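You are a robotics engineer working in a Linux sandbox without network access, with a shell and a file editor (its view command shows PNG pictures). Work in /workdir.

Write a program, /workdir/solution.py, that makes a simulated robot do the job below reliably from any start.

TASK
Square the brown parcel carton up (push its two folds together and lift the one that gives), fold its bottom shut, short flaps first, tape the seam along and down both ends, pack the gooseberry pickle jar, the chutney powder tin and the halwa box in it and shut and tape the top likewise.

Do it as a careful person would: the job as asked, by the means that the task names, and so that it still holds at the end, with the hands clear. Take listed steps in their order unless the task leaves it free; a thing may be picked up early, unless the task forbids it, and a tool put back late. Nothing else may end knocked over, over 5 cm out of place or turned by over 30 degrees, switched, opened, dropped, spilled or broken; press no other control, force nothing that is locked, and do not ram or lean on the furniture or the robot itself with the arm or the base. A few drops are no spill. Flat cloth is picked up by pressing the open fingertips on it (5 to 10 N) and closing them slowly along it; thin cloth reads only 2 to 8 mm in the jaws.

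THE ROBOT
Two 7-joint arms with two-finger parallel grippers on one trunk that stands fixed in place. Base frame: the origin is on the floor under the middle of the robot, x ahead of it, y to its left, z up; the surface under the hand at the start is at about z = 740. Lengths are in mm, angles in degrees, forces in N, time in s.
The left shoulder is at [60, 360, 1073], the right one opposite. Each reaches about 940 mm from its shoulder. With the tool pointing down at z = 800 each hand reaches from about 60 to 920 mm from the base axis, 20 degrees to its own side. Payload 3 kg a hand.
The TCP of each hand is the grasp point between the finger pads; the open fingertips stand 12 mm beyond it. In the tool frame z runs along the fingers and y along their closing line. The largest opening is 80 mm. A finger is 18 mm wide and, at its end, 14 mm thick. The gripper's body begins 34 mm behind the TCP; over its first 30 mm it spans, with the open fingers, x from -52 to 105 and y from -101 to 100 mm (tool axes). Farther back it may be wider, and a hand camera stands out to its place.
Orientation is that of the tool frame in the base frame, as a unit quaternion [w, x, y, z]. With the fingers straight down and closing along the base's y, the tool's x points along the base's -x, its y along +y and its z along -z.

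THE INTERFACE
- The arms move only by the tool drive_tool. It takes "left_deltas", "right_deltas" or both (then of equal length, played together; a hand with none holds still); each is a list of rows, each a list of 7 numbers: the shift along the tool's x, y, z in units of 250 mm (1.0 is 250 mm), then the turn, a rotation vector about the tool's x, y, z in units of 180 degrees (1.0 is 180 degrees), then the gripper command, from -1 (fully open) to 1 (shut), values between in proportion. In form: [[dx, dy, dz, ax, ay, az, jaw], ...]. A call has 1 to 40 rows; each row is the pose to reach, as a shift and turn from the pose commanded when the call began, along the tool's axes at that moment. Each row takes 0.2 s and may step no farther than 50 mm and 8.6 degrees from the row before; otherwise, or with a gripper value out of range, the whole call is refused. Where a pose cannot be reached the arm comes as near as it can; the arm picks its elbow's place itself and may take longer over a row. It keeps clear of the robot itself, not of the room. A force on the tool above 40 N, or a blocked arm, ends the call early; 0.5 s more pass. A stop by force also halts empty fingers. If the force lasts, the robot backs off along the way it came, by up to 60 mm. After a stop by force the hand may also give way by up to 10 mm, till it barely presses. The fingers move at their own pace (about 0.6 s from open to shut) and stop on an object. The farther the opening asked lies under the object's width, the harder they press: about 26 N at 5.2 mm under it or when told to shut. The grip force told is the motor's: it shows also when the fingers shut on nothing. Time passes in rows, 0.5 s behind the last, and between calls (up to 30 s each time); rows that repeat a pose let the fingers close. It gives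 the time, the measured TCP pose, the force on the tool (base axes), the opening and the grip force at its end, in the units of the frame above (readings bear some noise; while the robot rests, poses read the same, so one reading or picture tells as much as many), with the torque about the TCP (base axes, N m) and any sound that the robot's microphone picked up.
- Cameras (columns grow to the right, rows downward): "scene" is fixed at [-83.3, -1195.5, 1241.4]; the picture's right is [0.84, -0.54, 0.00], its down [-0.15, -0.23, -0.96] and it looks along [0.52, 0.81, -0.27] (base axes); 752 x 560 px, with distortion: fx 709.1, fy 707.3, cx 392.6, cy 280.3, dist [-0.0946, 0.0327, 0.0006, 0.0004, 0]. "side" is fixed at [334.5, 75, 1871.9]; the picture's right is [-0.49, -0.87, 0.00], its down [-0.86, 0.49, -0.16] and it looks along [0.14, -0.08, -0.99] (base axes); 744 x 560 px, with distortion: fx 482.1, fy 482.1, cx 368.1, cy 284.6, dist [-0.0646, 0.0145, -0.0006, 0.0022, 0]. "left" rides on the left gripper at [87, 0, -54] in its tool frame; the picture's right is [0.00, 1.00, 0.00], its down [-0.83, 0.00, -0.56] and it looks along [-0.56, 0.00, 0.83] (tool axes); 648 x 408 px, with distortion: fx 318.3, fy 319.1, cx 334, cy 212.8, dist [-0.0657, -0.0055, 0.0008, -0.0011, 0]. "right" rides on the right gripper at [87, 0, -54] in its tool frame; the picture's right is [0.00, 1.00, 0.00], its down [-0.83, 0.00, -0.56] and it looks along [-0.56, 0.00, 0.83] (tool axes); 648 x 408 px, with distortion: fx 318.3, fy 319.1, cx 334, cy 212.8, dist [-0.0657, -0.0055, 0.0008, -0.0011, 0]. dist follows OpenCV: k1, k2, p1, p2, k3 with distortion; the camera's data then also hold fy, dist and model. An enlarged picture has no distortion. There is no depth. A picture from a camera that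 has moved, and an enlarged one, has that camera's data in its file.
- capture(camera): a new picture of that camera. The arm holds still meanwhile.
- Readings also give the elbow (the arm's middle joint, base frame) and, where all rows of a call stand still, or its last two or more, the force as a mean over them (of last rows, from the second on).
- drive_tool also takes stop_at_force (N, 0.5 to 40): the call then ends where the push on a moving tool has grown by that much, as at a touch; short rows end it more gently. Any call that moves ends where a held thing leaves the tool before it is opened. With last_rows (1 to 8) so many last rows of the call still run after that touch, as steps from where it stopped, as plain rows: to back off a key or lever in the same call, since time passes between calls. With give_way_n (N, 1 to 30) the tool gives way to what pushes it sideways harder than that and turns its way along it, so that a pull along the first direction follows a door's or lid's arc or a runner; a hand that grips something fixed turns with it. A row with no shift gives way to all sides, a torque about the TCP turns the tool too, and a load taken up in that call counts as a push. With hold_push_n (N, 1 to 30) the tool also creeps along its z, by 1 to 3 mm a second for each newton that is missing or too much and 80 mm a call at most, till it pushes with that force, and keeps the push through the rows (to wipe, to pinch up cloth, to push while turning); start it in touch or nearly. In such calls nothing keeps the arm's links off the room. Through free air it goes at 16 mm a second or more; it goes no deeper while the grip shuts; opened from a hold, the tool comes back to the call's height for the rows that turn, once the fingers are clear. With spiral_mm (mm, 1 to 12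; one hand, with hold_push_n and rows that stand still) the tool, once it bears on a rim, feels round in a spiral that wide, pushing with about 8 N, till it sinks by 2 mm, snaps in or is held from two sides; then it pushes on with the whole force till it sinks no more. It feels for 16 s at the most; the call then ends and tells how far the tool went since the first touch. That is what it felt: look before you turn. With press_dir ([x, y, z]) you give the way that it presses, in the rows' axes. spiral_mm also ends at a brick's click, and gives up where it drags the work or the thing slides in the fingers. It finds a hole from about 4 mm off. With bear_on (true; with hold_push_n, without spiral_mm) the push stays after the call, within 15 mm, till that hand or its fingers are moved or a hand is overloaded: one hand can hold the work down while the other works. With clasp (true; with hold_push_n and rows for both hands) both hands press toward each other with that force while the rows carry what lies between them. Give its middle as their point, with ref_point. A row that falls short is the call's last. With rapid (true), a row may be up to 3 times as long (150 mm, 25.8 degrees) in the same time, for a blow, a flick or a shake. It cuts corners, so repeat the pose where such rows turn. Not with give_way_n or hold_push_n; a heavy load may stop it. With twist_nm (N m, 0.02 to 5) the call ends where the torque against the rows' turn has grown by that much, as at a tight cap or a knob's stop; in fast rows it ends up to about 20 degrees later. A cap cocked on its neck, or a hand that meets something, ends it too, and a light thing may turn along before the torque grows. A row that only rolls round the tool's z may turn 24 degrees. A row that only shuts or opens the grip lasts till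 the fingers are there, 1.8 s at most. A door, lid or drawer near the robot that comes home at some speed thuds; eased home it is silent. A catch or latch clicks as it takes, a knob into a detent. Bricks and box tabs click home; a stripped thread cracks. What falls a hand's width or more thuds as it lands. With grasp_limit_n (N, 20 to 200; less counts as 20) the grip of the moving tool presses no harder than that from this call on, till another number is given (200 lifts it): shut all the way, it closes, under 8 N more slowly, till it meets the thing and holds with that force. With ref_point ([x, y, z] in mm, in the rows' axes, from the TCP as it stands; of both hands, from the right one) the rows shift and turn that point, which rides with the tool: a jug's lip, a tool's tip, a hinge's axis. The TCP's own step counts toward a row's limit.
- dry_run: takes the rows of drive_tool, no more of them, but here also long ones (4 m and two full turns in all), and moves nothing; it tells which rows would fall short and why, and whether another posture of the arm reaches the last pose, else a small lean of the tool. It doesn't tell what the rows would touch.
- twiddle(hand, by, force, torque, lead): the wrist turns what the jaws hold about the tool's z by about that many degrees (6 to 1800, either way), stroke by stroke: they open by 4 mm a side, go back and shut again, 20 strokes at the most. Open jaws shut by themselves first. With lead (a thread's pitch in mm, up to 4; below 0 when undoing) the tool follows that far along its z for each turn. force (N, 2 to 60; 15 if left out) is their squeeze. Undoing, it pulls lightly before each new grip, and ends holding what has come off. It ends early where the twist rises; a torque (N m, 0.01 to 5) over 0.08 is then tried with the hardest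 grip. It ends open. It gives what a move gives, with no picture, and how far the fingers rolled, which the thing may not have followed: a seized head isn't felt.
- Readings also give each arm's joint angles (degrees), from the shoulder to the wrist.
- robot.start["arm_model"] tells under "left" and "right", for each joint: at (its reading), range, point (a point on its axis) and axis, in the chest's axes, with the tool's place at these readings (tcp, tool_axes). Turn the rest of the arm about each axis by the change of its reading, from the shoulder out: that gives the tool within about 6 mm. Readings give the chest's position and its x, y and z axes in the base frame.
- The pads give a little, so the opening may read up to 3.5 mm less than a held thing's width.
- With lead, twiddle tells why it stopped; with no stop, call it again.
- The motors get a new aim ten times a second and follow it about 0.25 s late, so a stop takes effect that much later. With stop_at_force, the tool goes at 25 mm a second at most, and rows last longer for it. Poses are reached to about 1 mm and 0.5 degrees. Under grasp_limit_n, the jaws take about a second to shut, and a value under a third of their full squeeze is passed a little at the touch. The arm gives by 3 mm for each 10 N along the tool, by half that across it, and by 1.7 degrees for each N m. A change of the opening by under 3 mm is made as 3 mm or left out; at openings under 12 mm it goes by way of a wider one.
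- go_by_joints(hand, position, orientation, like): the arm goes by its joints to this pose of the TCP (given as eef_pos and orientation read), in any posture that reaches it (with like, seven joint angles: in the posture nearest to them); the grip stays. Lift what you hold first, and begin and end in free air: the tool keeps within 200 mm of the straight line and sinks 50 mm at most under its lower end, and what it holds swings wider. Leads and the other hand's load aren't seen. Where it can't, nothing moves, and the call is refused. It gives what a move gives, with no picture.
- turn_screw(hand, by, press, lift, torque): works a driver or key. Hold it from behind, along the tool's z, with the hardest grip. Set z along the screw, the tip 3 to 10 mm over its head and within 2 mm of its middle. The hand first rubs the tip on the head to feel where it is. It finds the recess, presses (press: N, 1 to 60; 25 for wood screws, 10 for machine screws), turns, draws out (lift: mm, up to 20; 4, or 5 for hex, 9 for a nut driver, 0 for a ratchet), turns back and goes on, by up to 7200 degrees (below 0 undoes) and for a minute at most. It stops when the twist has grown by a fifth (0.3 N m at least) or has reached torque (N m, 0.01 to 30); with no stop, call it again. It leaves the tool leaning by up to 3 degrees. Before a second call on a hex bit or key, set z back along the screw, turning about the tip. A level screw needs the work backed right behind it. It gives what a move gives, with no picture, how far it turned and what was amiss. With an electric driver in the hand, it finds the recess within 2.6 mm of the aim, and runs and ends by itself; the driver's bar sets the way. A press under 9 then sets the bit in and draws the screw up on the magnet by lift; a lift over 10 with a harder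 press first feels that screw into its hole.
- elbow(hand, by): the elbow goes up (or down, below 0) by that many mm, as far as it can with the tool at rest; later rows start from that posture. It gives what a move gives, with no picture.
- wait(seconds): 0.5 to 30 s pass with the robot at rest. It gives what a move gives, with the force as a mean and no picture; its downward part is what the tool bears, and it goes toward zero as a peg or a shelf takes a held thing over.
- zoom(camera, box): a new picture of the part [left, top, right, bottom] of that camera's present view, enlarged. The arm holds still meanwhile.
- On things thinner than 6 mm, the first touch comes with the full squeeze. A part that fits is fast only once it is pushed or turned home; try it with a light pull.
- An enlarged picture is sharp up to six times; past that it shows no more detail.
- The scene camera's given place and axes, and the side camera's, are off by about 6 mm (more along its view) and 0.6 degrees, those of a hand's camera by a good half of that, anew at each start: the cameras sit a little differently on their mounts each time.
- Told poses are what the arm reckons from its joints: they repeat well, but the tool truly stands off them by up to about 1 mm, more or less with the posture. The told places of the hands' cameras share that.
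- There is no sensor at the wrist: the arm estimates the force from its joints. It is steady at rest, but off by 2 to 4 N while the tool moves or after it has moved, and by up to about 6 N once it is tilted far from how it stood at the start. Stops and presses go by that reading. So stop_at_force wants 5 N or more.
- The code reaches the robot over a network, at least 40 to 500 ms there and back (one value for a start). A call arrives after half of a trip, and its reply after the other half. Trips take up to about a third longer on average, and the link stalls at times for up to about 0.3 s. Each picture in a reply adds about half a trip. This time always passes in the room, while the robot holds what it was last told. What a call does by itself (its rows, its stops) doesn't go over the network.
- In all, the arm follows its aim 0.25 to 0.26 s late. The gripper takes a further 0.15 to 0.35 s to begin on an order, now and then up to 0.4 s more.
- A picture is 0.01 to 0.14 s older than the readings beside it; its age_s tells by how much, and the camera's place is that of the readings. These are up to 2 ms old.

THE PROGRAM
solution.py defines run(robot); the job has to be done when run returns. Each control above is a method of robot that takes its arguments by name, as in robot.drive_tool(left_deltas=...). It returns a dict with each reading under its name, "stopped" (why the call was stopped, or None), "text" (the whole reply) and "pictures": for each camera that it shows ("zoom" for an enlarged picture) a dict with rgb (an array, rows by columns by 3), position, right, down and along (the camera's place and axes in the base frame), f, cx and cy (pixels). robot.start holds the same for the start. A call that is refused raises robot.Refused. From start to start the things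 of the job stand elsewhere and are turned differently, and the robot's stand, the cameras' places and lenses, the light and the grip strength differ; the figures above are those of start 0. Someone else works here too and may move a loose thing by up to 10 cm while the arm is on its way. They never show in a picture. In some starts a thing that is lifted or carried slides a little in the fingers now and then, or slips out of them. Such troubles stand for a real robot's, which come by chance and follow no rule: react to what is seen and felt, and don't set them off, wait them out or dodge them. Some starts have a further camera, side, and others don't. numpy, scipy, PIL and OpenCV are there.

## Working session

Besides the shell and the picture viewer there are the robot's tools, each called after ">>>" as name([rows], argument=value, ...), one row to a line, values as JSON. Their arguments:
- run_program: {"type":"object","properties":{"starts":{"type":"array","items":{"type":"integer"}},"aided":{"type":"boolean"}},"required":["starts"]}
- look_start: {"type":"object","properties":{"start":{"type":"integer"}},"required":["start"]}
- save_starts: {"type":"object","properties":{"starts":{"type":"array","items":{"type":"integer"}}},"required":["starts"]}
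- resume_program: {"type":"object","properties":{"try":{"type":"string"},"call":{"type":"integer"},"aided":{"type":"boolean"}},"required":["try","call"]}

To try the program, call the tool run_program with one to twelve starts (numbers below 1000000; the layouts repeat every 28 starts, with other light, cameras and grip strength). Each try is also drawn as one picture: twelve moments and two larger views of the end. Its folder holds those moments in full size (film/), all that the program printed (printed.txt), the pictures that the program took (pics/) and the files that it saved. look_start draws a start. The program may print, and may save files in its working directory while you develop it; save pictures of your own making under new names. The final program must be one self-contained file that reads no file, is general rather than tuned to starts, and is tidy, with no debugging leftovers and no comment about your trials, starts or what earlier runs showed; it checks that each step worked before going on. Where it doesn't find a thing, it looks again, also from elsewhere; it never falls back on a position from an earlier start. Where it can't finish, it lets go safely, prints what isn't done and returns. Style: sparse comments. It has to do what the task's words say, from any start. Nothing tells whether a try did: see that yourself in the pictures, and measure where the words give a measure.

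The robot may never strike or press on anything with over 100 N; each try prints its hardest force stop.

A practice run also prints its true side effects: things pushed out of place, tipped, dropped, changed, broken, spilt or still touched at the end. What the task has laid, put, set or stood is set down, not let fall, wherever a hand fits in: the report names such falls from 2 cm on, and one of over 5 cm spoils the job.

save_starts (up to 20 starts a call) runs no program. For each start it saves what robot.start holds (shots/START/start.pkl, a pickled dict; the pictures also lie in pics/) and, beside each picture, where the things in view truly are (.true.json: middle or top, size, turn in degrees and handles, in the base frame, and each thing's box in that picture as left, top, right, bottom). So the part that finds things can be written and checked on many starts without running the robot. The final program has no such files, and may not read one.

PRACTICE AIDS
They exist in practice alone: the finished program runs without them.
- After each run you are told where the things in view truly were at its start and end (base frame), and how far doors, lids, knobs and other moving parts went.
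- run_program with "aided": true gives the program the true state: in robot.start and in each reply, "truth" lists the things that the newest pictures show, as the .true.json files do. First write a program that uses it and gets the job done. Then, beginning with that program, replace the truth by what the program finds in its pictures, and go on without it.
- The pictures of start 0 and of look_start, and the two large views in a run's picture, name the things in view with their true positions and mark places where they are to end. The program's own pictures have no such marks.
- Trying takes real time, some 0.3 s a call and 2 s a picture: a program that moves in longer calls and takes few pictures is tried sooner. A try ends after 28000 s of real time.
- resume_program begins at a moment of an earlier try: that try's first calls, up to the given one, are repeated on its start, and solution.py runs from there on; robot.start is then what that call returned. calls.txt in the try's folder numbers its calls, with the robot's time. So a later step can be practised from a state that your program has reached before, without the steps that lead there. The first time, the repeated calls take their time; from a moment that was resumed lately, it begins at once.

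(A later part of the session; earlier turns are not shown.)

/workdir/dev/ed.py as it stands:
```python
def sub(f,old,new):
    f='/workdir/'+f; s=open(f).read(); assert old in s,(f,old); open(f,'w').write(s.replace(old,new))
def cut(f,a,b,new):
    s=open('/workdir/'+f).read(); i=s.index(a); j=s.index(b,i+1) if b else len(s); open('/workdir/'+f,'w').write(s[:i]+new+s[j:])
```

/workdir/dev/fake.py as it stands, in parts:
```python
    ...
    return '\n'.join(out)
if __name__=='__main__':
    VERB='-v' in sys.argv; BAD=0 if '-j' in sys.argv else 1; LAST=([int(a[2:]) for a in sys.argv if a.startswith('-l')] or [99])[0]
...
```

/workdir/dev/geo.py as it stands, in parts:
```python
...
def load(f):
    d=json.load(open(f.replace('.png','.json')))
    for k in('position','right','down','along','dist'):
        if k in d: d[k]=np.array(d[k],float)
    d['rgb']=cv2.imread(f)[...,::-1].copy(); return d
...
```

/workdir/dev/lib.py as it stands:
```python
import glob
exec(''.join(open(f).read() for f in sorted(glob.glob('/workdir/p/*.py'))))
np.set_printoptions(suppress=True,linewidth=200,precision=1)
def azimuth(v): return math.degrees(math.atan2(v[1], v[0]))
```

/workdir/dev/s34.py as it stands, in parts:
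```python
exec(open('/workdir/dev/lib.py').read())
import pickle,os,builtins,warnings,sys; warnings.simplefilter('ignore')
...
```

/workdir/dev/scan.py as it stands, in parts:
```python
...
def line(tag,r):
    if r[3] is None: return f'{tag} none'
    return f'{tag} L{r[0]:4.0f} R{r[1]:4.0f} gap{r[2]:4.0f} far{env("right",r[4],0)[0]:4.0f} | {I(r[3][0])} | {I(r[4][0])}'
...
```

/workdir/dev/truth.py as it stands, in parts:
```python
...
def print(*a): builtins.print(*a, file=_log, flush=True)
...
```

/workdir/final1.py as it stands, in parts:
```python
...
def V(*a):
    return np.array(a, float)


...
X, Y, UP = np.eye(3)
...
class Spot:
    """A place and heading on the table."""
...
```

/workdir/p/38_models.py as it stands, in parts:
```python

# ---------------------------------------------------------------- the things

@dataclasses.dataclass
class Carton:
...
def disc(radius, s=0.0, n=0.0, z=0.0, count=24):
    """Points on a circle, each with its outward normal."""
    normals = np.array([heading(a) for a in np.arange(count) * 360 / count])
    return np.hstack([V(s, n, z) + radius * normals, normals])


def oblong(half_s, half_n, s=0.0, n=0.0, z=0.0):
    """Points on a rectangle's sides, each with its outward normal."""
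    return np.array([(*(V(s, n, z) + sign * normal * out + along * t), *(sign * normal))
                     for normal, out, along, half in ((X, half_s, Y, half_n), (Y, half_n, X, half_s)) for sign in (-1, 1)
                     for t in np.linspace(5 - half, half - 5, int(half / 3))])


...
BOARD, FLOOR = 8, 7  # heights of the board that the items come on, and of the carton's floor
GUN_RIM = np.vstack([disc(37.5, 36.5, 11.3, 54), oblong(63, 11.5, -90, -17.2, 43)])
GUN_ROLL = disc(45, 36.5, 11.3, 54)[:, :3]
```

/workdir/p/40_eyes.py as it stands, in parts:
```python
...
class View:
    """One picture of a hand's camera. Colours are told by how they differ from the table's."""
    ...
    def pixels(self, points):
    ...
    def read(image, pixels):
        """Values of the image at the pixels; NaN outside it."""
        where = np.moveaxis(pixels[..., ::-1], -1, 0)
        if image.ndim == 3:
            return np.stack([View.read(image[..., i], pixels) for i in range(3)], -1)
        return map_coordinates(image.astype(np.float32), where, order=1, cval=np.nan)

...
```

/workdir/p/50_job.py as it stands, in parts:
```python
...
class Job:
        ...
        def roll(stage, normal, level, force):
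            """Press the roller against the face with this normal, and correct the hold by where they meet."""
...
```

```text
truly, at the start (base frame, mm): brown parcel carton middle [528.0, -242.0, 742.0], turned -122.0 degrees; gooseberry pickle jar middle [618.0, -25.0, 782.0], turned 38.0 degrees; brown parcel carton inside top [490.0, -219.0, 813.0], turned -122.0 degrees; chutney powder tin middle [563.0, 47.0, 783.0], turned 38.0 degrees; halwa box middle [508.0, 118.0, 778.0], turned 38.0 degrees; brown parcel carton back top flap middle [528.0, -407.0, 751.0], turned to 0.0 degrees (shut 90.0, open 0.0); brown parcel carton back wall middle [454.0, -361.0, 751.0], turned to 178.0 degrees (shut 90.0, open 0.0); blue tape gun middle [513.0, -588.0, 769.0], turned 9.0 degrees; brown parcel carton back bottom flap middle [381.0, -316.0, 751.0], turned to 0.0 degrees (shut 90.0, open 0.0); brown parcel carton right bottom flap middle [368.0, -344.0, 744.0], turned to -0.0 degrees (shut 90.0, open 0.0); brown parcel carton front top flap middle [601.0, -287.0, 742.0], turned to 0.0 degrees (shut 90.0, open 0.0); brown parcel carton left top flap middle [614.0, -260.0, 748.0], turned to 0.0 degrees (shut 90.0, open 0.0); brown parcel carton left wall middle [543.0, -216.0, 748.0], turned to 2.0 degrees (shut 90.0, open 0.0); brown parcel carton front bottom flap middle [454.0, -197.0, 742.0], turned to 0.0 degrees (shut 90.0, open 0.0); brown parcel carton left bottom flap middle [473.0, -173.0, 748.0], turned to 0.0 degrees (shut 90.0, open 0.0); carton leaflet middle [809.0, -574.0, 873.0], turned -96.0 degrees
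truly, at the end (base frame, mm): brown parcel carton middle [520.0, -221.0, 792.0], turned -120.0 degrees; gooseberry pickle jar middle [415.0, -235.0, 781.0], turned -37.0 degrees; brown parcel carton inside top [458.0, -186.0, 748.0], turned -120.0 degrees; chutney powder tin middle [498.0, -140.0, 782.0], turned 29.0 degrees; halwa box middle [456.0, -186.0, 777.0], turned 122.0 degrees; brown parcel carton right top flap middle [422.0, -246.0, 839.0], turned to 90.0 degrees (shut 90.0, open 0.0); brown parcel carton back top flap middle [423.0, -174.0, 843.0], turned to 90.3 degrees (shut 90.0, open 0.0); brown parcel carton left top flap middle [490.0, -132.0, 839.0], turned to 90.0 degrees (shut 90.0, open 0.0); brown parcel carton front top flap middle [489.0, -204.0, 843.0], turned to 90.3 degrees (shut 90.0, open 0.0); brown parcel carton right wall middle [406.0, -277.0, 792.0], turned to 87.2 degrees (shut 90.0, open 0.0)
truly, parts that move: brown parcel carton back top flap turns from 90 (shut) to 0 (open) degrees: 0 at the start, -75.7 to 90.3 on the way, 90.3 at the end; brown parcel carton back wall turns from 90 (shut) to 0 (open) degrees: 178 at the start, 84.7 to 178 on the way, 92.8 at the end; brown parcel carton back bottom flap turns from 90 (shut) to 0 (open) degrees: 0 at the start, -5 to 90.3 on the way, 90 at the end; brown parcel carton right bottom flap turns from 90 (shut) to 0 (open) degrees: -0 at the start, -0 to 105.2 on the way, 89.7 at the end; brown parcel carton front top flap turns from 90 (shut) to 0 (open) degrees: 0 at the start, -76.5 to 90.3 on the way, 90.3 at the end; brown parcel carton left top flap turns from 90 (shut) to 0 (open) degrees: 0 at the start, 0 to 90 on the way, 90 at the end; brown parcel carton left wall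 turns from 90 (shut) to 0 (open) degrees: 2 at the start, 2 to 95.3 on the way, 87.2 at the end; brown parcel carton front bottom flap turns from 90 (shut) to 0 (open) degrees: 0 at the start, -1.8 to 90.3 on the way, 90 at the end
Interrupted: stopped in row 9 (right hand): the held thing left the tool; the commanded pose is now the measured one
Interrupted: stopped in row 7 (left hand): the held thing left the tool; the commanded pose is now the measured one
The carton is packed and taped.

start 125: the program ran to its end; ended at 265 s after 145 calls; force stops 0; side effects: none; picture: runs/112_start125/film.png
truly, at the start (base frame, mm): brown parcel carton middle [657.0, -117.0, 742.0], turned -63.0 degrees; gooseberry pickle jar middle [521.0, 119.0, 782.0], turned -59.0 degrees; brown parcel carton inside top [617.0, -137.0, 813.0], turned -63.0 degrees; chutney powder tin middle [598.0, 165.0, 783.0], turned -59.0 degrees; halwa box middle [675.0, 211.0, 778.0], turned -59.0 degrees; brown parcel carton left bottom flap middle [570.0, -127.0, 748.0], turned to 0.0 degrees (shut 90.0, open 0.0); brown parcel carton front bottom flap middle [580.0, -156.0, 742.0], turned to 0.0 degrees (shut 90.0, open 0.0); brown parcel carton back bottom flap middle [643.0, -281.0, 751.0], turned to 0.0 degrees (shut 90.0, open 0.0); food board middle [598.0, 165.0, 744.0], turned -59.0 degrees; brown parcel carton left wall middle [643.0, -90.0, 748.0], turned to 2.0 degrees (shut 90.0, open 0.0); brown parcel carton right bottom flap middle [660.0, -306.0, 744.0], turned to -0.0 degrees (shut 90.0, open 0.0); brown parcel carton back wall middle [720.0, -242.0, 751.0], turned to 178.0 degrees (shut 90.0, open 0.0); brown parcel carton left top flap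 middle [717.0, -53.0, 748.0], turned to 0.0 degrees (shut 90.0, open 0.0); brown parcel carton front top flap middle [734.0, -79.0, 742.0], turned to 0.0 degrees (shut 90.0, open 0.0); blue tape gun middle [655.0, -458.0, 769.0], turned 7.0 degrees; brown parcel carton back top flap middle [797.0, -204.0, 751.0], turned to 0.0 degrees (shut 90.0, open 0.0)
truly, at the end (base frame, mm): brown parcel carton middle [523.0, -84.0, 861.0], turned -133.0 degrees; gooseberry pickle jar middle [521.0, 119.0, 782.0], turned -59.0 degrees; brown parcel carton inside top [576.0, -133.0, 906.0], turned -133.0 degrees; chutney powder tin middle [598.0, 165.0, 783.0], turned -59.0 degrees; halwa box middle [675.0, 211.0, 778.0], turned -59.0 degrees; brown parcel carton right bottom flap middle [529.0, -185.0, 909.0], turned to 88.6 degrees (shut 90.0, open 0.0); brown parcel carton right wall middle [504.0, -210.0, 861.0], turned to 87.3 degrees (shut 90.0, open 0.0); brown parcel carton back bottom flap middle [603.0, -168.0, 934.0], turned to 52.1 degrees (shut 90.0, open 0.0); brown parcel carton front bottom flap middle [542.0, -102.0, 937.0], turned to 46.9 degrees (shut 90.0, open 0.0); brown parcel carton back wall middle [624.0, -187.0, 861.0], turned to 92.7 degrees (shut 90.0, open 0.0); brown parcel carton left bottom flap middle [618.0, -86.0, 909.0], turned to 88.5 degrees (shut 90.0, open 0.0); blue tape gun middle [568.0, -542.0, 767.0], turned 66.0 degrees; brown parcel carton right top flap middle [504.0, -209.0, 779.0], turned to 0.0 degrees (shut 90.0, open 0.0)
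truly, parts that move: brown parcel carton left bottom flap turns from 90 (shut) to 0 (open) degrees: 0 at the start, 0 to 105.4 on the way, 88.5 at the end; brown parcel carton front bottom flap turns from 90 (shut) to 0 (open) degrees: 0 at the start, -1.9 to 46.9 on the way, 46.9 at the end; brown parcel carton back bottom flap turns from 90 (shut) to 0 (open) degrees: 0 at the start, -2.1 to 89.9 on the way, 52.1 at the end; brown parcel carton left wall turns from 90 (shut) to 0 (open) degrees: 2 at the start, 2 to 93.7 on the way, 87.3 at the end; brown parcel carton right bottom flap turns from 90 (shut) to 0 (open) degrees: -0 at the start, -0 to 105.2 on the way, 88.6 at the end; brown parcel carton back wall turns from 90 (shut) to 0 (open) degrees: 178 at the start, 86.4 to 178 on the way, 92.7 at the end; brown parcel carton left top flap turns from 90 (shut) to 0 (open) degrees: 0 at the start, -0.4 to 0 on the way, -0.4 at the end; brown parcel carton front top flap turns from 90 (shut) to 0 (open) degrees: 0 at the start, -0.5 to 1.4 on the way, 1.2 at the end
Interrupted: stopped in row 15 (right hand): the held thing left the tool; the commanded pose is now the measured one
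Stopped: the tape gun is not to be seen. Not done: tape the bottom; lay the tape gun aside; turn the carton over; stand the carton on its bottom; spread the top flaps; pack the halwa box; pack the gooseberry pickle jar; pack the chutney powder tin; fold the short top flaps; fold the long top flaps; tape the top; lay the tape gun aside

start 126: the program ran to its end; ended at 732 s after 303 calls; force stops 0; side effects: none; picture: runs/112_start126/film.png
truly, at the start (base frame, mm): brown parcel carton middle [540.0, -210.0, 742.0], turned -90.0 degrees; gooseberry pickle jar middle [423.0, 83.0, 782.0], turned -85.0 degrees; brown parcel carton inside top [495.0, -210.0, 813.0], turned -90.0 degrees; chutney powder tin middle [513.0, 90.0, 783.0], turned -86.0 degrees; halwa box middle [603.0, 97.0, 778.0], turned -85.0 degrees; food board middle [513.0, 90.0, 744.0], turned -85.0 degrees; brown parcel carton back wall middle [540.0, -350.0, 751.0], turned to 178.0 degrees (shut 90.0, open 0.0); brown parcel carton right wall middle [540.0, -380.0, 744.0], turned to 2.0 degrees (shut 90.0, open 0.0); brown parcel carton back top flap middle [626.0, -350.0, 751.0], turned to 0.0 degrees (shut 90.0, open 0.0); brown parcel carton right top flap middle [622.0, -380.0, 744.0], turned to -0.0 degrees (shut 90.0, open 0.0); brown parcel carton back bottom flap middle [454.0, -350.0, 751.0], turned to 0.0 degrees (shut 90.0, open 0.0); brown parcel carton right bottom flap middle [458.0, -380.0, 744.0], turned to -0.0 degrees (shut 90.0, open 0.0); blue tape gun middle [570.0, -580.0, 769.0], turned 10.0 degrees; brown parcel carton front top flap middle [626.0, -210.0, 742.0], turned to 0.0 degrees (shut 90.0, open 0.0); brown parcel carton left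 wall middle [540.0, -180.0, 748.0], turned to 2.0 degrees (shut 90.0, open 0.0); brown parcel carton left top flap middle [622.0, -180.0, 748.0], turned to 0.0 degrees (shut 90.0, open 0.0)
truly, at the end (base frame, mm): brown parcel carton middle [587.0, -223.0, 792.0], turned -132.0 degrees; gooseberry pickle jar middle [482.0, -217.0, 781.0], turned -78.0 degrees; brown parcel carton inside top [534.0, -174.0, 748.0], turned -132.0 degrees; chutney powder tin middle [582.0, -139.0, 782.0], turned 42.0 degrees; halwa box middle [530.0, -179.0, 777.0], turned -71.0 degrees; brown parcel carton right top flap middle [486.0, -225.0, 839.0], turned to 90.0 degrees (shut 90.0, open 0.0); brown parcel carton back top flap middle [503.0, -155.0, 843.0], turned to 90.2 degrees (shut 90.0, open 0.0); brown parcel carton left top flap middle [577.0, -129.0, 839.0], turned to 90.0 degrees (shut 90.0, open 0.0); brown parcel carton front top flap middle [561.0, -199.0, 843.0], turned to 90.3 degrees (shut 90.0, open 0.0); brown parcel carton right wall middle [463.0, -252.0, 792.0], turned to 87.2 degrees (shut 90.0, open 0.0); brown parcel carton back wall middle [476.0, -131.0, 792.0], turned to 92.8 degrees (shut 90.0, open 0.0)
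truly, parts that move: brown parcel carton back wall turns from 90 (shut) to 0 (open) degrees: 178 at the start, 85.2 to 178 on the way, 92.8 at the end; brown parcel carton right wall turns from 90 (shut) to 0 (open) degrees: 2 at the start, 2 to 94.8 on the way, 87.2 at the end; brown parcel carton back top flap turns from 90 (shut) to 0 (open) degrees: 0 at the start, -75.3 to 90.2 on the way, 90.2 at the end; brown parcel carton right top flap turns from 90 (shut) to 0 (open) degrees: -0 at the start, -0 to 90 on the way, 90 at the end; brown parcel carton back bottom flap turns from 90 (shut) to 0 (open) degrees: 0 at the start, -4.8 to 90.1 on the way, 90 at the end; brown parcel carton right bottom flap turns from 90 (shut) to 0 (open) degrees: -0 at the start, -0 to 105.4 on the way, 89.7 at the end; brown parcel carton front top flap turns from 90 (shut) to 0 (open) degrees: 0 at the start, -74.2 to 90.3 on the way, 90.3 at the end; brown parcel carton left wall turns from 90 (shut) to 0 (open) degrees: 2 at the start, 2 to 94.8 on the way, 87.2 at the end
The carton is packed and taped.

start 127: the program ran to its end; ended at 314 s after 144 calls; force stops 0; side effects: none; picture: runs/112_start127/film.png
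truly, at the start (base frame, mm): brown parcel carton middle [590.0, -60.0, 742.0], turned -90.0 degrees; gooseberry pickle jar middle [528.0, 151.0, 782.0], turned 3.0 degrees; brown parcel carton inside top [545.0, -60.0, 813.0], turned -90.0 degrees; chutney powder tin middle [523.0, 241.0, 783.0], turned 3.0 degrees; halwa box middle [518.0, 331.0, 778.0], turned 3.0 degrees; brown parcel carton back bottom flap middle [504.0, -200.0, 751.0], turned to 0.0 degrees (shut 90.0, open 0.0); brown parcel carton back wall middle [590.0, -200.0, 751.0], turned to 178.0 degrees (shut 90.0, open 0.0); brown parcel carton right bottom flap middle [508.0, -230.0, 744.0], turned to -0.0 degrees (shut 90.0, open 0.0); brown parcel carton right wall middle [590.0, -230.0, 744.0], turned to 2.0 degrees (shut 90.0, open 0.0); food board middle [523.0, 241.0, 744.0], turned 3.0 degrees; brown parcel carton front bottom flap middle [504.0, -60.0, 742.0], turned to 0.0 degrees (shut 90.0, open 0.0); brown parcel carton back top flap middle [676.0, -200.0, 751.0], turned to 0.0 degrees (shut 90.0, open 0.0); brown parcel carton left bottom flap middle [508.0, -30.0, 748.0], turned to 0.0 degrees (shut 90.0, open 0.0); brown parcel carton left wall middle [590.0, -30.0, 748.0], turned to 2.0 degrees (shut 90.0, open 0.0); brown parcel carton right top flap middle [672.0, -230.0, 744.0], turned to -0.0 degrees (shut 90.0, open 0.0); brown parcel carton front top flap middle [676.0, -60.0, 742.0], turned to 0.0 degrees (shut 90.0, open 0.0)
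truly, at the end (base frame, mm): brown parcel carton middle [483.0, -17.0, 861.0], turned -131.0 degrees; gooseberry pickle jar middle [528.0, 151.0, 782.0], turned 3.0 degrees; brown parcel carton inside top [537.0, -64.0, 906.0], turned -131.0 degrees; chutney powder tin middle [523.0, 241.0, 783.0], turned 3.0 degrees; halwa box middle [518.0, 331.0, 778.0], turned 3.0 degrees; brown parcel carton front bottom flap middle [503.0, -35.0, 936.0], turned to 48.7 degrees (shut 90.0, open 0.0); brown parcel carton left bottom flap middle [577.0, -15.0, 909.0], turned to 88.6 degrees (shut 90.0, open 0.0); brown parcel carton right bottom flap middle [493.0, -118.0, 909.0], turned to 88.6 degrees (shut 90.0, open 0.0); brown parcel carton left wall middle [601.0, 11.0, 861.0], turned to 87.3 degrees (shut 90.0, open 0.0); brown parcel carton right wall middle [469.0, -144.0, 861.0], turned to 87.3 degrees (shut 90.0, open 0.0); brown parcel carton back bottom flap middle [566.0, -97.0, 934.0], turned to 52.1 degrees (shut 90.0, open 0.0); blue tape gun middle [568.0, -480.0, 767.0], turned 62.0 degrees; food board middle [523.0, 241.0, 744.0], turned 3.0 degrees
truly, parts that move: brown parcel carton back bottom flap turns from 90 (shut) to 0 (open) degrees: 0 at the start, -3.6 to 90 on the way, 52.1 at the end; brown parcel carton back wall turns from 90 (shut) to 0 (open) degrees: 178 at the start, 84.6 to 178 on the way, 92.7 at the end; brown parcel carton right bottom flap turns from 90 (shut) to 0 (open) degrees: -0 at the start, -0 to 105.4 on the way, 88.6 at the end; brown parcel carton right wall turns from 90 (shut) to 0 (open) degrees: 2 at the start, 2 to 95.4 on the way, 87.3 at the end; brown parcel carton front bottom flap turns from 90 (shut) to 0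 (open) degrees: 0 at the start, -1.8 to 48.7 on the way, 48.7 at the end; brown parcel carton back top flap turns from 90 (shut) to 0 (open) degrees: 0 at the start, 0 to 4.3 on the way, 1.8 at the end; brown parcel carton left bottom flap turns from 90 (shut) to 0 (open) degrees: 0 at the start, 0 to 105.4 on the way, 88.6 at the end; brown parcel carton left wall turns from 90 (shut) to 0 (open) degrees: 2 at the start, 2 to 95.4 on the way, 87.3 at the end
Interrupted: stopped in row 9 (right hand): the held thing left the tool; the commanded pose is now the measured one
Interrupted: stopped in row 13 (right hand): the held thing left the tool; the commanded pose is now the measured one
Stopped: the tape gun is not to be seen. Not done: tape the bottom; lay the tape gun aside; turn the carton over; stand the carton on its bottom; spread the top flaps; pack the halwa box; pack the gooseberry pickle jar; pack the chutney powder tin; fold the short top flaps; fold the long top flaps; tape the top; lay the tape gun aside

start 128: the program ran to its end; ended at 671 s after 306 calls; force stops 0; side effects: none; picture: runs/112_start128/film.png
truly, at the start (base frame, mm): brown parcel carton middle [525.0, -205.0, 742.0], turned -80.0 degrees; gooseberry pickle jar middle [543.0, 198.0, 782.0], turned -119.0 degrees; brown parcel carton inside top [481.0, -213.0, 813.0], turned -80.0 degrees; chutney powder tin middle [621.0, 155.0, 783.0], turned -119.0 degrees; halwa box middle [700.0, 111.0, 778.0], turned -119.0 degrees; food board middle [621.0, 155.0, 744.0], turned -119.0 degrees; brown parcel carton back bottom flap middle [463.0, -358.0, 751.0], turned to 0.0 degrees (shut 90.0, open 0.0); brown parcel carton front bottom flap middle [440.0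, -220.0, 742.0], turned to 0.0 degrees (shut 90.0, open 0.0); brown parcel carton left bottom flap middle [438.0, -190.0, 748.0], turned to 0.0 degrees (shut 90.0, open 0.0); brown parcel carton back wall middle [548.0, -343.0, 751.0], turned to 178.0 degrees (shut 90.0, open 0.0); brown parcel carton right bottom flap middle [472.0, -387.0, 744.0], turned to -0.0 degrees (shut 90.0, open 0.0); brown parcel carton left wall middle [520.0, -176.0, 748.0], turned to 2.0 degrees (shut 90.0, open 0.0); brown parcel carton right wall middle [554.0, -373.0, 744.0], turned to 2.0 degrees (shut 90.0, open 0.0); brown parcel carton back top flap middle [634.0, -329.0, 751.0], turned to 0.0 degrees (shut 90.0, open 0.0); brown parcel carton left top flap middle [601.0, -162.0, 748.0], turned to 0.0 degrees (shut 90.0, open 0.0); brown parcel carton front top flap middle [610.0, -191.0, 742.0], turned to 0.0 degrees (shut 90.0, open 0.0)
truly, at the end (base frame, mm): brown parcel carton middle [545.0, -183.0, 792.0], turned -125.0 degrees; gooseberry pickle jar middle [443.0, -195.0, 781.0], turned -122.0 degrees; brown parcel carton inside top [486.0, -142.0, 748.0], turned -125.0 degrees; chutney powder tin middle [531.0, -101.0, 782.0], turned -124.0 degrees; halwa box middle [486.0, -145.0, 777.0], turned -63.0 degrees; brown parcel carton right top flap middle [445.0, -198.0, 839.0], turned to 89.7 degrees (shut 90.0, open 0.0); brown parcel carton back top flap middle [453.0, -127.0, 843.0], turned to 90.0 degrees (shut 90.0, open 0.0); brown parcel carton left top flap middle [524.0, -91.0, 839.0], turned to 89.7 degrees (shut 90.0, open 0.0); brown parcel carton front top flap middle [516.0, -163.0, 843.0], turned to 90.0 degrees (shut 90.0, open 0.0); brown parcel carton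 right wall middle [426.0, -228.0, 792.0], turned to 87.2 degrees (shut 90.0, open 0.0); brown parcel carton back wall middle [424.0, -106.0, 792.0], turned to 92.8 degrees (shut 90.0, open 0.0)
truly, parts that move: brown parcel carton back bottom flap turns from 90 (shut) to 0 (open) degrees: 0 at the start, -4 to 90 on the way, 90 at the end; brown parcel carton front bottom flap turns from 90 (shut) to 0 (open) degrees: 0 at the start, -2 to 90 on the way, 90 at the end; brown parcel carton left bottom flap turns from 90 (shut) to 0 (open) degrees: 0 at the start, 0 to 100 on the way, 89.7 at the end; brown parcel carton back wall turns from 90 (shut) to 0 (open) degrees: 178 at the start, 84.2 to 178 on the way, 92.8 at the end; brown parcel carton right bottom flap turns from 90 (shut) to 0 (open) degrees: -0 at the start, -0.1 to 102.8 on the way, 89.7 at the end; brown parcel carton left wall turns from 90 (shut) to 0 (open) degrees: 2 at the start, 2 to 95.8 on the way, 87.2 at the end; brown parcel carton right wall turns from 90 (shut) to 0 (open) degrees: 2 at the start, 2 to 95.8 on the way, 87.2 at the end; brown parcel carton back top flap turns from 90 (shut) to 0 (open) degrees: 0 at the start, -75.3 to 90.3 on the way, 90 at the end
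The carton is packed and taped.

start 129: the program ran to its end; ended at 691 s after 295 calls; force stops 0; side effects: none; picture: runs/112_start129/film.png
truly, at the start (base frame, mm): brown parcel carton middle [557.0, -128.0, 742.0], turned -88.0 degrees; gooseberry pickle jar middle [719.0, 83.0, 782.0], turned 75.0 degrees; brown parcel carton inside top [513.0, -129.0, 813.0], turned -88.0 degrees; chutney powder tin middle [633.0, 107.0, 783.0], turned 75.0 degrees; halwa box middle [546.0, 130.0, 778.0], turned 75.0 degrees; brown parcel carton back bottom flap middle [477.0, -271.0, 751.0], turned to 0.0 degrees (shut 90.0, open 0.0); brown parcel carton right bottom flap middle [482.0, -301.0, 744.0], turned to -0.0 degrees (shut 90.0, open 0.0); brown parcel carton back wall middle [563.0, -267.0, 751.0], turned to 178.0 degrees (shut 90.0, open 0.0); food board middle [633.0, 107.0, 744.0], turned 75.0 degrees; brown parcel carton front bottom flap middle [471.0, -131.0, 742.0], turned to 0.0 degrees (shut 90.0, open 0.0); brown parcel carton left bottom flap middle [474.0, -101.0, 748.0], turned to 0.0 degrees (shut 90.0, open 0.0); brown parcel carton right wall middle [564.0, -298.0, 744.0], turned to 2.0 degrees (shut 90.0, open 0.0); brown parcel carton left wall middle [556.0, -98.0, 748.0], turned to 2.0 degrees (shut 90.0, open 0.0); brown parcel carton back top flap middle [649.0, -264.0, 751.0], turned to 0.0 degrees (shut 90.0, open 0.0); brown parcel carton right top flap middle [647.0, -294.0, 744.0], turned to -0.0 degrees (shut 90.0, open 0.0); brown parcel carton front top flap middle [644.0, -124.0, 742.0], turned to 0.0 degrees (shut 90.0, open 0.0)
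truly, at the end (base frame, mm): brown parcel carton middle [583.0, -166.0, 792.0], turned -125.0 degrees; gooseberry pickle jar middle [475.0, -174.0, 781.0], turned 66.0 degrees; brown parcel carton inside top [524.0, -126.0, 748.0], turned -125.0 degrees; chutney powder tin middle [567.0, -80.0, 782.0], turned -110.0 degrees; halwa box middle [523.0, -127.0, 777.0], turned 116.0 degrees; brown parcel carton right top flap middle [483.0, -182.0, 839.0], turned to 89.7 degrees (shut 90.0, open 0.0); brown parcel carton back top flap middle [491.0, -110.0, 843.0], turned to 90.0 degrees (shut 90.0, open 0.0); brown parcel carton left top flap middle [561.0, -75.0, 839.0], turned to 89.7 degrees (shut 90.0, open 0.0); brown parcel carton front top flap middle [554.0, -146.0, 843.0], turned to 90.0 degrees (shut 90.0, open 0.0); brown parcel carton right wall middle [464.0, -212.0, 792.0], turned to 87.2 degrees (shut 90.0, open 0.0)
truly, parts that move: brown parcel carton back bottom flap turns from 90 (shut) to 0 (open) degrees: 0 at the start, -1.7 to 90.3 on the way, 90 at the end; brown parcel carton right bottom flap turns from 90 (shut) to 0 (open) degrees: -0 at the start, -0 to 106 on the way, 89.7 at the end; brown parcel carton back wall turns from 90 (shut) to 0 (open) degrees: 178 at the start, 85.4 to 178 on the way, 92.8 at the end; brown parcel carton front bottom flap turns from 90 (shut) to 0 (open) degrees: 0 at the start, -1.6 to 90.3 on the way, 90 at the end; brown parcel carton left bottom flap turns from 90 (shut) to 0 (open) degrees: 0 at the start, 0 to 105 on the way, 89.7 at the end; brown parcel carton right wall turns from 90 (shut) to 0 (open) degrees: 2 at the start, 2 to 94.6 on the way, 87.2 at the end; brown parcel carton left wall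 turns from 90 (shut) to 0 (open) degrees: 2 at the start, 2 to 94.6 on the way, 87.2 at the end; brown parcel carton back top flap turns from 90 (shut) to 0 (open) degrees: 0 at the start, -76.9 to 90 on the way, 90 at the end
The carton is packed and taped.

start 130: the program ran to its end; ended at 751 s after 295 calls; force stops 0; side effects: none; picture: runs/112_start130/film.png
truly, at the start (base frame, mm): brown parcel carton middle [540.0, -110.0, 742.0], turned -90.0 degrees; gooseberry pickle jar middle [552.0, 243.0, 782.0], turned -125.0 degrees; brown parcel carton inside top [495.0, -110.0, 813.0], turned -90.0 degrees; chutney powder tin middle [626.0, 192.0, 783.0], turned -125.0 degrees; halwa box middle [700.0, 141.0, 778.0], turned -125.0 degrees; brown parcel carton back top flap middle [626.0, -250.0, 751.0], turned to 0.0 degrees (shut 90.0, open 0.0); brown parcel carton back wall middle [540.0, -250.0, 751.0], turned to 178.0 degrees (shut 90.0, open 0.0); brown parcel carton front top flap middle [626.0, -110.0, 742.0], turned to 0.0 degrees (shut 90.0, open 0.0); brown parcel carton back bottom flap middle [454.0, -250.0, 751.0], turned to 0.0 degrees (shut 90.0, open 0.0); brown parcel carton left top flap middle [622.0, -80.0, 748.0], turned to 0.0 degrees (shut 90.0, open 0.0); food board middle [626.0, 192.0, 744.0], turned -125.0 degrees; brown parcel carton right bottom flap middle [458.0, -280.0, 744.0], turned to -0.0 degrees (shut 90.0, open 0.0); brown parcel carton left wall middle [540.0, -80.0, 748.0], turned to 2.0 degrees (shut 90.0, open 0.0); blue tape gun middle [570.0, -480.0, 769.0], turned 10.0 degrees; brown parcel carton front bottom flap middle [454.0, -110.0, 742.0], turned to 0.0 degrees (shut 90.0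, open 0.0); brown parcel carton left bottom flap middle [458.0, -80.0, 748.0], turned to 0.0 degrees (shut 90.0, open 0.0)
truly, at the end (base frame, mm): brown parcel carton middle [551.0, -160.0, 792.0], turned -127.0 degrees; brown parcel carton inside top [494.0, -117.0, 748.0], turned -127.0 degrees; chutney powder tin middle [538.0, -80.0, 782.0], turned 48.0 degrees; halwa box middle [493.0, -122.0, 777.0], turned -66.0 degrees; brown parcel carton right top flap middle [451.0, -171.0, 839.0], turned to 89.8 degrees (shut 90.0, open 0.0); brown parcel carton back top flap middle [461.0, -100.0, 843.0], turned to 90.1 degrees (shut 90.0, open 0.0); brown parcel carton left top flap middle [533.0, -68.0, 839.0], turned to 89.8 degrees (shut 90.0, open 0.0); brown parcel carton front top flap middle [522.0, -139.0, 843.0], turned to 90.2 degrees (shut 90.0, open 0.0); brown parcel carton right wall middle [430.0, -201.0, 792.0], turned to 87.2 degrees (shut 90.0, open 0.0); brown parcel carton back wall middle [432.0, -79.0, 792.0], turned to 92.8 degrees (shut 90.0, open 0.0)
truly, parts that move: brown parcel carton back top flap turns from 90 (shut) to 0 (open) degrees: 0 at the start, -75.1 to 90.1 on the way, 90.1 at the end; brown parcel carton back wall turns from 90 (shut) to 0 (open) degrees: 178 at the start, 84.8 to 178 on the way, 92.8 at the end; brown parcel carton front top flap turns from 90 (shut) to 0 (open) degrees: 0 at the start, -73.9 to 90.2 on the way, 90.2 at the end; brown parcel carton back bottom flap turns from 90 (shut) to 0 (open) degrees: 0 at the start, -4.7 to 90.3 on the way, 90 at the end; brown parcel carton left top flap turns from 90 (shut) to 0 (open) degrees: 0 at the start, 0 to 89.9 on the way, 89.8 at the end; brown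 parcel carton right bottom flap turns from 90 (shut) to 0 (open) degrees: -0 at the start, -0 to 105 on the way, 89.7 at the end; brown parcel carton left wall turns from 90 (shut) to 0 (open) degrees: 2 at the start, 2 to 95.2 on the way, 87.2 at the end; brown parcel carton front bottom flap turns from 90 (shut) to 0 (open) degrees: 0 at the start, -2.4 to 90.3 on the way, 90 at the end
The carton is packed and taped.
```

```bash
cd /workdir && ls runs/112_start125 runs/112_start125/pics | tail -30; tail -32 runs/112_start125/calls.txt | cut -c1-150; echo; tail -42 runs/112_start127/calls.txt | cut -c1-150 | head -24
```

```text
129_right.json
129_right.png
134_left.json
134_left.png
135_right.json
135_right.png
139_left.json
139_left.png
140_right.json
140_right.png
144_right.json
144_right.png
149_left.json
149_left.png
150_right.json
150_right.png
154_left.json
154_left.png
155_right.json
155_right.png
159_right.json
159_right.png
163_left.json
163_left.png
164_right.json
164_right.png
169_left.json
169_left.png
170_right.json
170_right.png
114 236.3 s capture
115 236.4 s capture
116 237.9 s dry_run
117 240.2 s drive_tool
118 241.3 s wait
119 241.4 s capture
120 241.5 s dry_run
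121 244.7 s drive_tool
122 245.8 s wait
123 245.9 s capture
124 246.0 s capture
125 246.1 s dry_run
126 247.5 s drive_tool
127 248.6 s wait
128 248.7 s capture
129 248.8 s capture
130 250.1 s dry_run
131 252.3 s drive_tool
132 253.3 s wait
133 253.4 s capture
134 253.6 s dry_run
135 256.1 s drive_tool
136 257.1 s wait
137 257.4 s capture
138 257.6 s capture
139 257.7 s dry_run
140 259.4 s drive_tool
141 260.5 s wait
142 260.6 s capture
143 260.8 s capture
144 263.9 s drive_tool
145 264.6 s drive_tool

103 261.3 s wait
104 261.8 s capture
105 262.5 s dry_run
106 265.1 s drive_tool
107 266.6 s wait
108 267.0 s capture
109 267.7 s capture
110 268.5 s dry_run
111 270.6 s drive_tool
112 272.1 s wait
113 272.5 s capture
114 273.3 s capture
115 275.1 s dry_run
116 277.5 s drive_tool
117 279.0 s wait
118 279.5 s capture
119 280.2 s dry_run
120 282.9 s drive_tool
121 284.4 s wait
122 284.9 s capture
123 285.6 s capture
124 286.4 s dry_run
125 289.1 s drive_tool
126 290.5 s wait
```

```bash
cd /workdir && python3 - <<'E'
from PIL import Image
import glob
M=Image.new('RGB',(1296,816))
for i,s in enumerate((125,127)):
    R=sorted(glob.glob(f'runs/112_start{s}/pics/*_right.png')); print([r[-13:-10] for r in R])
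    M.paste(Image.open(R[-3]),(0,408*i)); M.paste(Image.open(R[-2]),(648,408*i))
M.save('view/a.png')
E
```

```text
['000', '004', '009', '013', '020', '035', '049', '063', '073', '088', '101', '105', '114', '120', '125', '129', '135', '140', '144', '150', '155', '159', '164', '170']
['000', '004', '010', '015', '021', '035', '049', '061', '076', '092', '096', '106', '115', '121', '126', '130', '136', '141', '145', '151', '156', '161', '166', '171']
```

View /workdir/view/a.png

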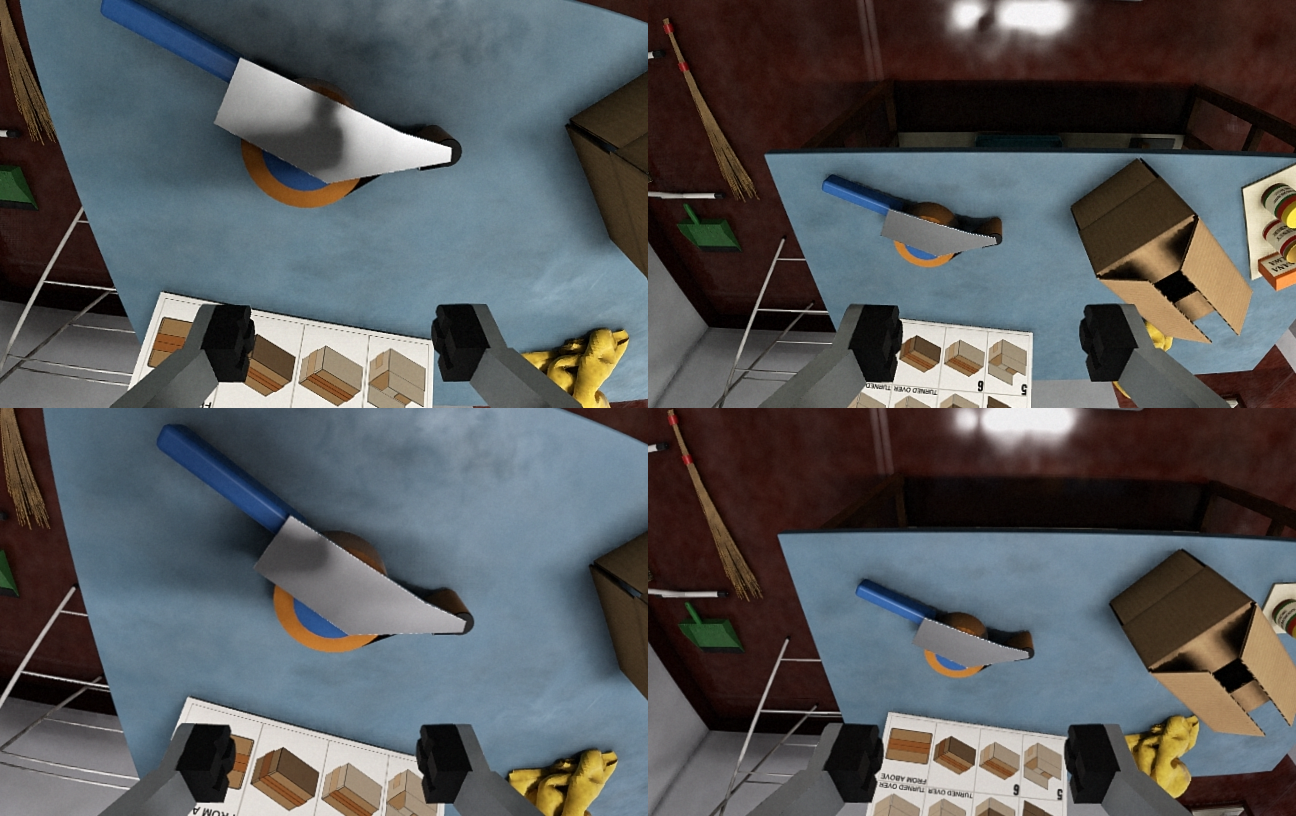

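```bash
cd /workdir && for d in $(ls -d runs/* | sort -t/ -k2 -n); do f=$d/log.txt; [ -f $f ] || continue; n=${d#runs/}; n=${n%%_*}; [ $n -lt 85 ] && continue; grep -q "left the tool" $f && { echo "$d"; grep -A14 "#.*left the tool" $f | grep "left the tool\|MOVED" | grep -v "^Inter" | sed 's/L\[[^]]*\]//;s/R\[[^]]*\]//;s/the held thing left the tool.*//' | cut -c1-130; }; done 2>/dev/null | head -70; python3 -c "
import pickle
s=pickle.load(open('shots/0/start.pkl','rb')); print(s['arm_model']['right']['range'])"
```

```text
runs/088_start36
   #310 t817 drive  24  33  50  stopped in row 4 (left hand): 
   #328 t846 drive  24  41  64  stopped in row 5 (left hand): 
   #334 MOVED gooseberry by[16. -2.  0.] to[555. 244. 782.] [748.0, 816.0]
   #352 MOVED gooseberry by[ -62. -370.   -1.] to[ 493. -126.  781.] [747.0, 815.0]
   #364 t911 drive  22  42  78  stopped in row 5 (left hand): 
   #388 MOVED chutney po by[ -42. -310.   -1.] to[587. -49. 782.] [747.0, 817.0]
runs/097_start56
   #262 t629 drive  17  29  0 heard: thud stopped in row 11 (right hand): 
   #268 MOVED blue tape  by[-23. -44.   0.] to[ 464. -500.  769.] [740.0, 798.0]
runs/097_start60
   #186 t455 drive  22  44  50  stopped in row 5 (left hand): 
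   #192 MOVED gooseberry by[-7.  9.  0.] to[480. 158. 782.] [748.0, 816.0]
   #210 MOVED gooseberry by[   1. -306.   -1.] to[ 481. -148.  781.] [747.0, 815.0]
   #229 MOVED chutney po by[  36. -291.   -1.] to[576. -69. 782.] [747.0, 817.0]
runs/097_start61
   #102 t278 drive  17  30  0  stopped in row 7 (right hand): 
   #108 MOVED blue tape  by[ 6. -8.  0.] to[ 587. -398.  769.] [740.0, 798.0]
   #116 MOVED blue tape  by[-225.  294.  384.] to[ 362. -104. 1153.] [989.0, 1317.0]
runs/097_start77
   #185 t457 drive  27  36  50  stopped in row 19 (left hand): 
   #191 MOVED halwa box by[  27. -234.    2.] to[479. 107. 780.] [740.0, 820.0]
   #230 MOVED halwa box by[  17. -222.    5.] to[ 496. -115.  785.] [743.0, 827.0]
   #472 t1049 drive  17  80  0  stopped in row 8 (right hand): 
   #478 MOVED blue tape  by[ -4. -17.   0.] to[ 515. -398.  769.] [740.0, 798.0]
runs/105_start101
   #166 t407 drive  22  27  50  stopped in row 5 (left hand): 
   #190 MOVED halwa box by[ -27. -279.   -1.] to[ 519. -149.  777.] [747.0, 807.0]
   #208 MOVED gooseberry by[-245. -275.   -1.] to[ 474. -192.  781.] [747.0, 815.0]
   #220 t512 drive  40  42  64 heard: thud stopped in row 8 (left hand): 
   #226 MOVED chutney po by[-70.  40.  -8.] to[563. 147. 775.] [742.0, 808.0]
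   #267 MOVED gooseberry by[90. 88.  0.] to[ 564. -104.  781.] [747.0, 815.0]
runs/106_start101
   #166 t408 drive  22  24  50  stopped in row 4 (left hand): 
   #186 MOVED halwa box by[ -29. -277.   12.] to[ 517. -148.  790.] [760.0, 820.0]
   #191 MOVED halwa box by[  0.   1. -13.] to[ 517. -147.  777.] [747.0, 807.0]
   #222 t510 drive  40  42  64  stopped in row 8 (left hand): 
   #228 MOVED chutney po by[ -32. -150.  -16.] to[601. -43. 767.] [729.0, 805.0]
runs/107_start101
   #111 t284 drive  11  53  0 heard: thud stopped in row 4 (right hand): 
   #170 MOVED halwa box by[ -29. -275.   -1.] to[ 517. -145.  777.] [747.0, 807.0]
runs/107_start107
   #272 t716 drive  11  53  0 heard: thud stopped in row 11 (right hand): 
runs/108_start101
   #113 t284 drive  2  53  0 heard: thud stopped in row 2 (right hand): 
stopped in row 2 (right hand): 
   #114 MOVED blue tape  by[-159. -242. -324.] to[ 452. -798.  776.] [737.0, 815.0]
   #115 MOVED blue tape  by[-15.  -1.  -9.] to[ 437. -799.  767.] [721.0, 813.0]
runs/111_start116
   #87 t211 drive  17  29  0 heard: thud stopped in row 10 (right hand): 
   #93 MOVED blue tape  by[-20. -39.   0.] to[ 574. -472.  769.] [740.0, 798.0]
   #107 MOVED blue tape  by[-242.  339.  383.] to[ 332. -133. 1152.] [987.0, 1316.0]
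[[-164.0, 164.0], [-99.0, 99.0], [-164.0, 164.0], [6.0, 174.0], [-164.0, 164.0], [-33.0, 179.0], [-209.0, 119.0]]
```

```bash
cd /workdir && export OMP_NUM_THREADS=1 && cat runs/112_start125/pics/159_right.json | head -c 600; echo; cat > dev/s35.py <<'E'
exec(open('/workdir/dev/lib.py').read())
import json
from PIL import Image
def load(f):
    j=json.load(open(f+'.json')); j['rgb']=np.array(Image.open(f+'.png').convert('RGB')); j.setdefault('f',j.get('fx')); return View('right',j,np.zeros(6))
if __name__=='__main__':
  M=Image.new('RGB',(1200,1000))
  for i,(f,g) in enumerate((('runs/112_start125/pics/159_right',Spot(568,-542,66)),('runs/112_start127/pics/161_right',Spot(568,-480,62)))):
    v=load(f)
    for j,z in enumerate((56,41)):
        s,n=np.meshgrid(np.arange(-180,180,0.6),np.arange(120,-120,-0.6)); P=g.c+s[...,None]*g.e+n[...,None]*g.n+UP*z
        im=np.nan_to_num(v.read(v.rgb,v.pixels(P))).astype(np.uint8).copy()
        for k in range(-180,180,20): cv2.line(im,(int((k+180)/.6),0),(int((k+180)/.6),12 if k else 400),(255,255,0),1); cv2.putText(im,str(k),(int((k+180)/.6)-10,24),0,0.3,(255,255,0))
        for k in range(-120,120,20): cv2.line(im,(0,int((120-k)/.6)),(12 if k else 600,int((120-k)/.6)),(255,255,0),1); cv2.putText(im,str(k),(14,int((120-k)/.6)+3),0,0.3,(255,255,0))
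        M.paste(Image.fromarray(im),(600*j,400*i))
  M.crop((0,0,1200,800)).save('view/a.png')
E
python3 dev/s35.py
```

```text
{"position": [480.8, -494.3, 1041.0], "right": [-0.1095, 0.994, -0.0021], "down": [0.8211, 0.0917, 0.5633], "along": [0.56, 0.0599, -0.8263], "f": 318.3, "cx": 334.0, "cy": 212.8, "fy": 319.1, "dist": [-0.0657, -0.0055, 0.0008, -0.0011, 0], "model": "radial", "age_s": 0.036}
```

View /workdir/view/a.png

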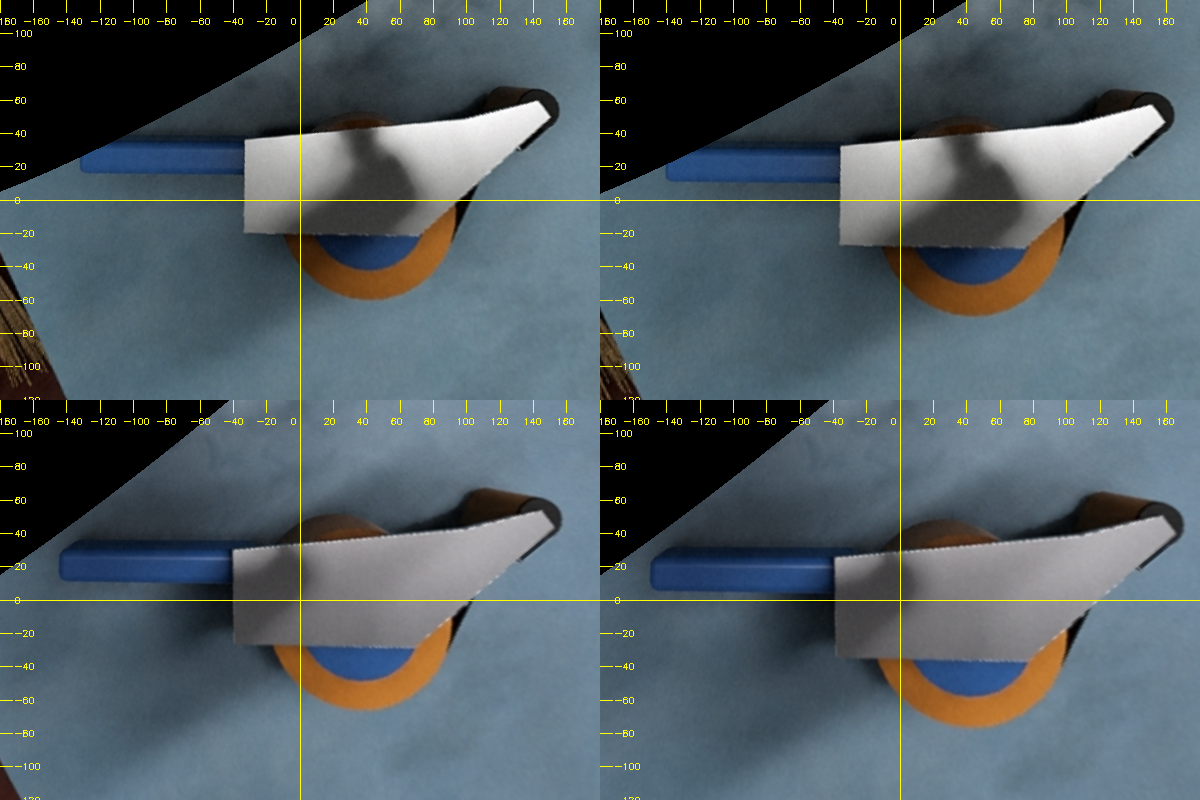

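```bash
cd /workdir && export OMP_NUM_THREADS=1 && python3 - <<'E'
exec(open('dev/ed.py').read())
cut('p/38_models.py',"GUN_RIM = ","\n\n# ------","""

def gun_looks(flipped):
    \"\"\"The rim of the gun's blue parts, and points on its roll. Once it has flipped, its plate hides most of the roll.\"\"\"
    parts = np.vstack([disc(37.5, 36.5, 11.3, 54, 48), oblong(63, 11.5, -90, -17.2, 43)]), disc(45, 36.5, 11.3, 54)
    if flipped:
        return [part[(part[:, 0] < -45) | (part[:, 1] > 38)] * V(1, -1, 0.96, 1, -1, 1) for part in parts]
    return parts

""")
E
sed -n 84,104p p/38_models.py; grep -n "GUN_RIM\|GUN_ROLL\|eyes.gun\|Eyes.gun" p/*.py dev/m_full.py dev/truth.py dev/fake.py
```

```text
    bands: tuple = ()

    def outline(self, spot):
        return cv2.convexHull((self.rim[:, :3] @ rot(UP, spot.yaw).T + spot.c)[:, :2].astype(np.float32))[:, 0]


ITEMS = HALWA, JAR, TIN = 'halwa box', 'gooseberry pickle jar', 'chutney powder tin'
KINDS = {HALWA: Kind('orange', oblong(40, 20), 60, 40, tuple(range(0, 180, 10))),
         JAR: Kind('yellow', disc(26), 68, 54, bands=(14,)), TIN: Kind('yellow', disc(27.5), 70, 55, bands=(19, -29))}
BOARD, FLOOR = 8, 7  # heights of the board that the items come on, and of the carton's floor
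GUN_RIM = np.vstack([disc(37.5, 36.5, 11.3, 54), oblong(63, 11.5, -90, -17.2, 43)])
GUN_ROLL = disc(45, 36.5, 11.3, 54)[:, :3]
p/38_models.py:94:GUN_RIM = np.vstack([disc(37.5, 36.5, 11.3, 54), oblong(63, 11.5, -90, -17.2, 43)])
p/38_models.py:95:GUN_ROLL = disc(45, 36.5, 11.3, 54)[:, :3]
p/40_eyes.py:272:        inside = GUN_RIM[:, :3] - 7 * GUN_RIM[:, 3:]
p/40_eyes.py:273:        scores = likeness(views, 'blue', inside, inside[:0], places) * likeness(views, 'card', GUN_ROLL, inside[:0], places)
p/40_eyes.py:274:        spot, agreeing = trace(views, GUN_RIM, Spot(*places[scores.argmax()]), 0)
p/50_job.py:121:            self.gun, self.items = eyes.gun(views, Spot(580, -480, 0), 240, range(-48, 73, 8), 0.3), eyes.items(views)
p/50_job.py:183:            gun = self.eyes.gun(views, self.gun, 112, self.gun.yaw + np.arange(-56, 57, 8), 0.65)
p/50_job.py:193:                self.gun = self.eyes.gun(views, self.gun, 320, range(0, 360, 12), 0.25) or self.gun
dev/m_full.py:43:    eyes=job.eyes; fit,gun,item=eyes.fit_carton,eyes.gun,eyes.item
dev/m_full.py:55:    eyes.fit_carton,eyes.gun,eyes.item=fit2,gun2,item2Traceback (most recent call last):
  File "<stdin>", line 2, in <module>
  File "<string>", line 4, in cut
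ValueError: substring not found
```

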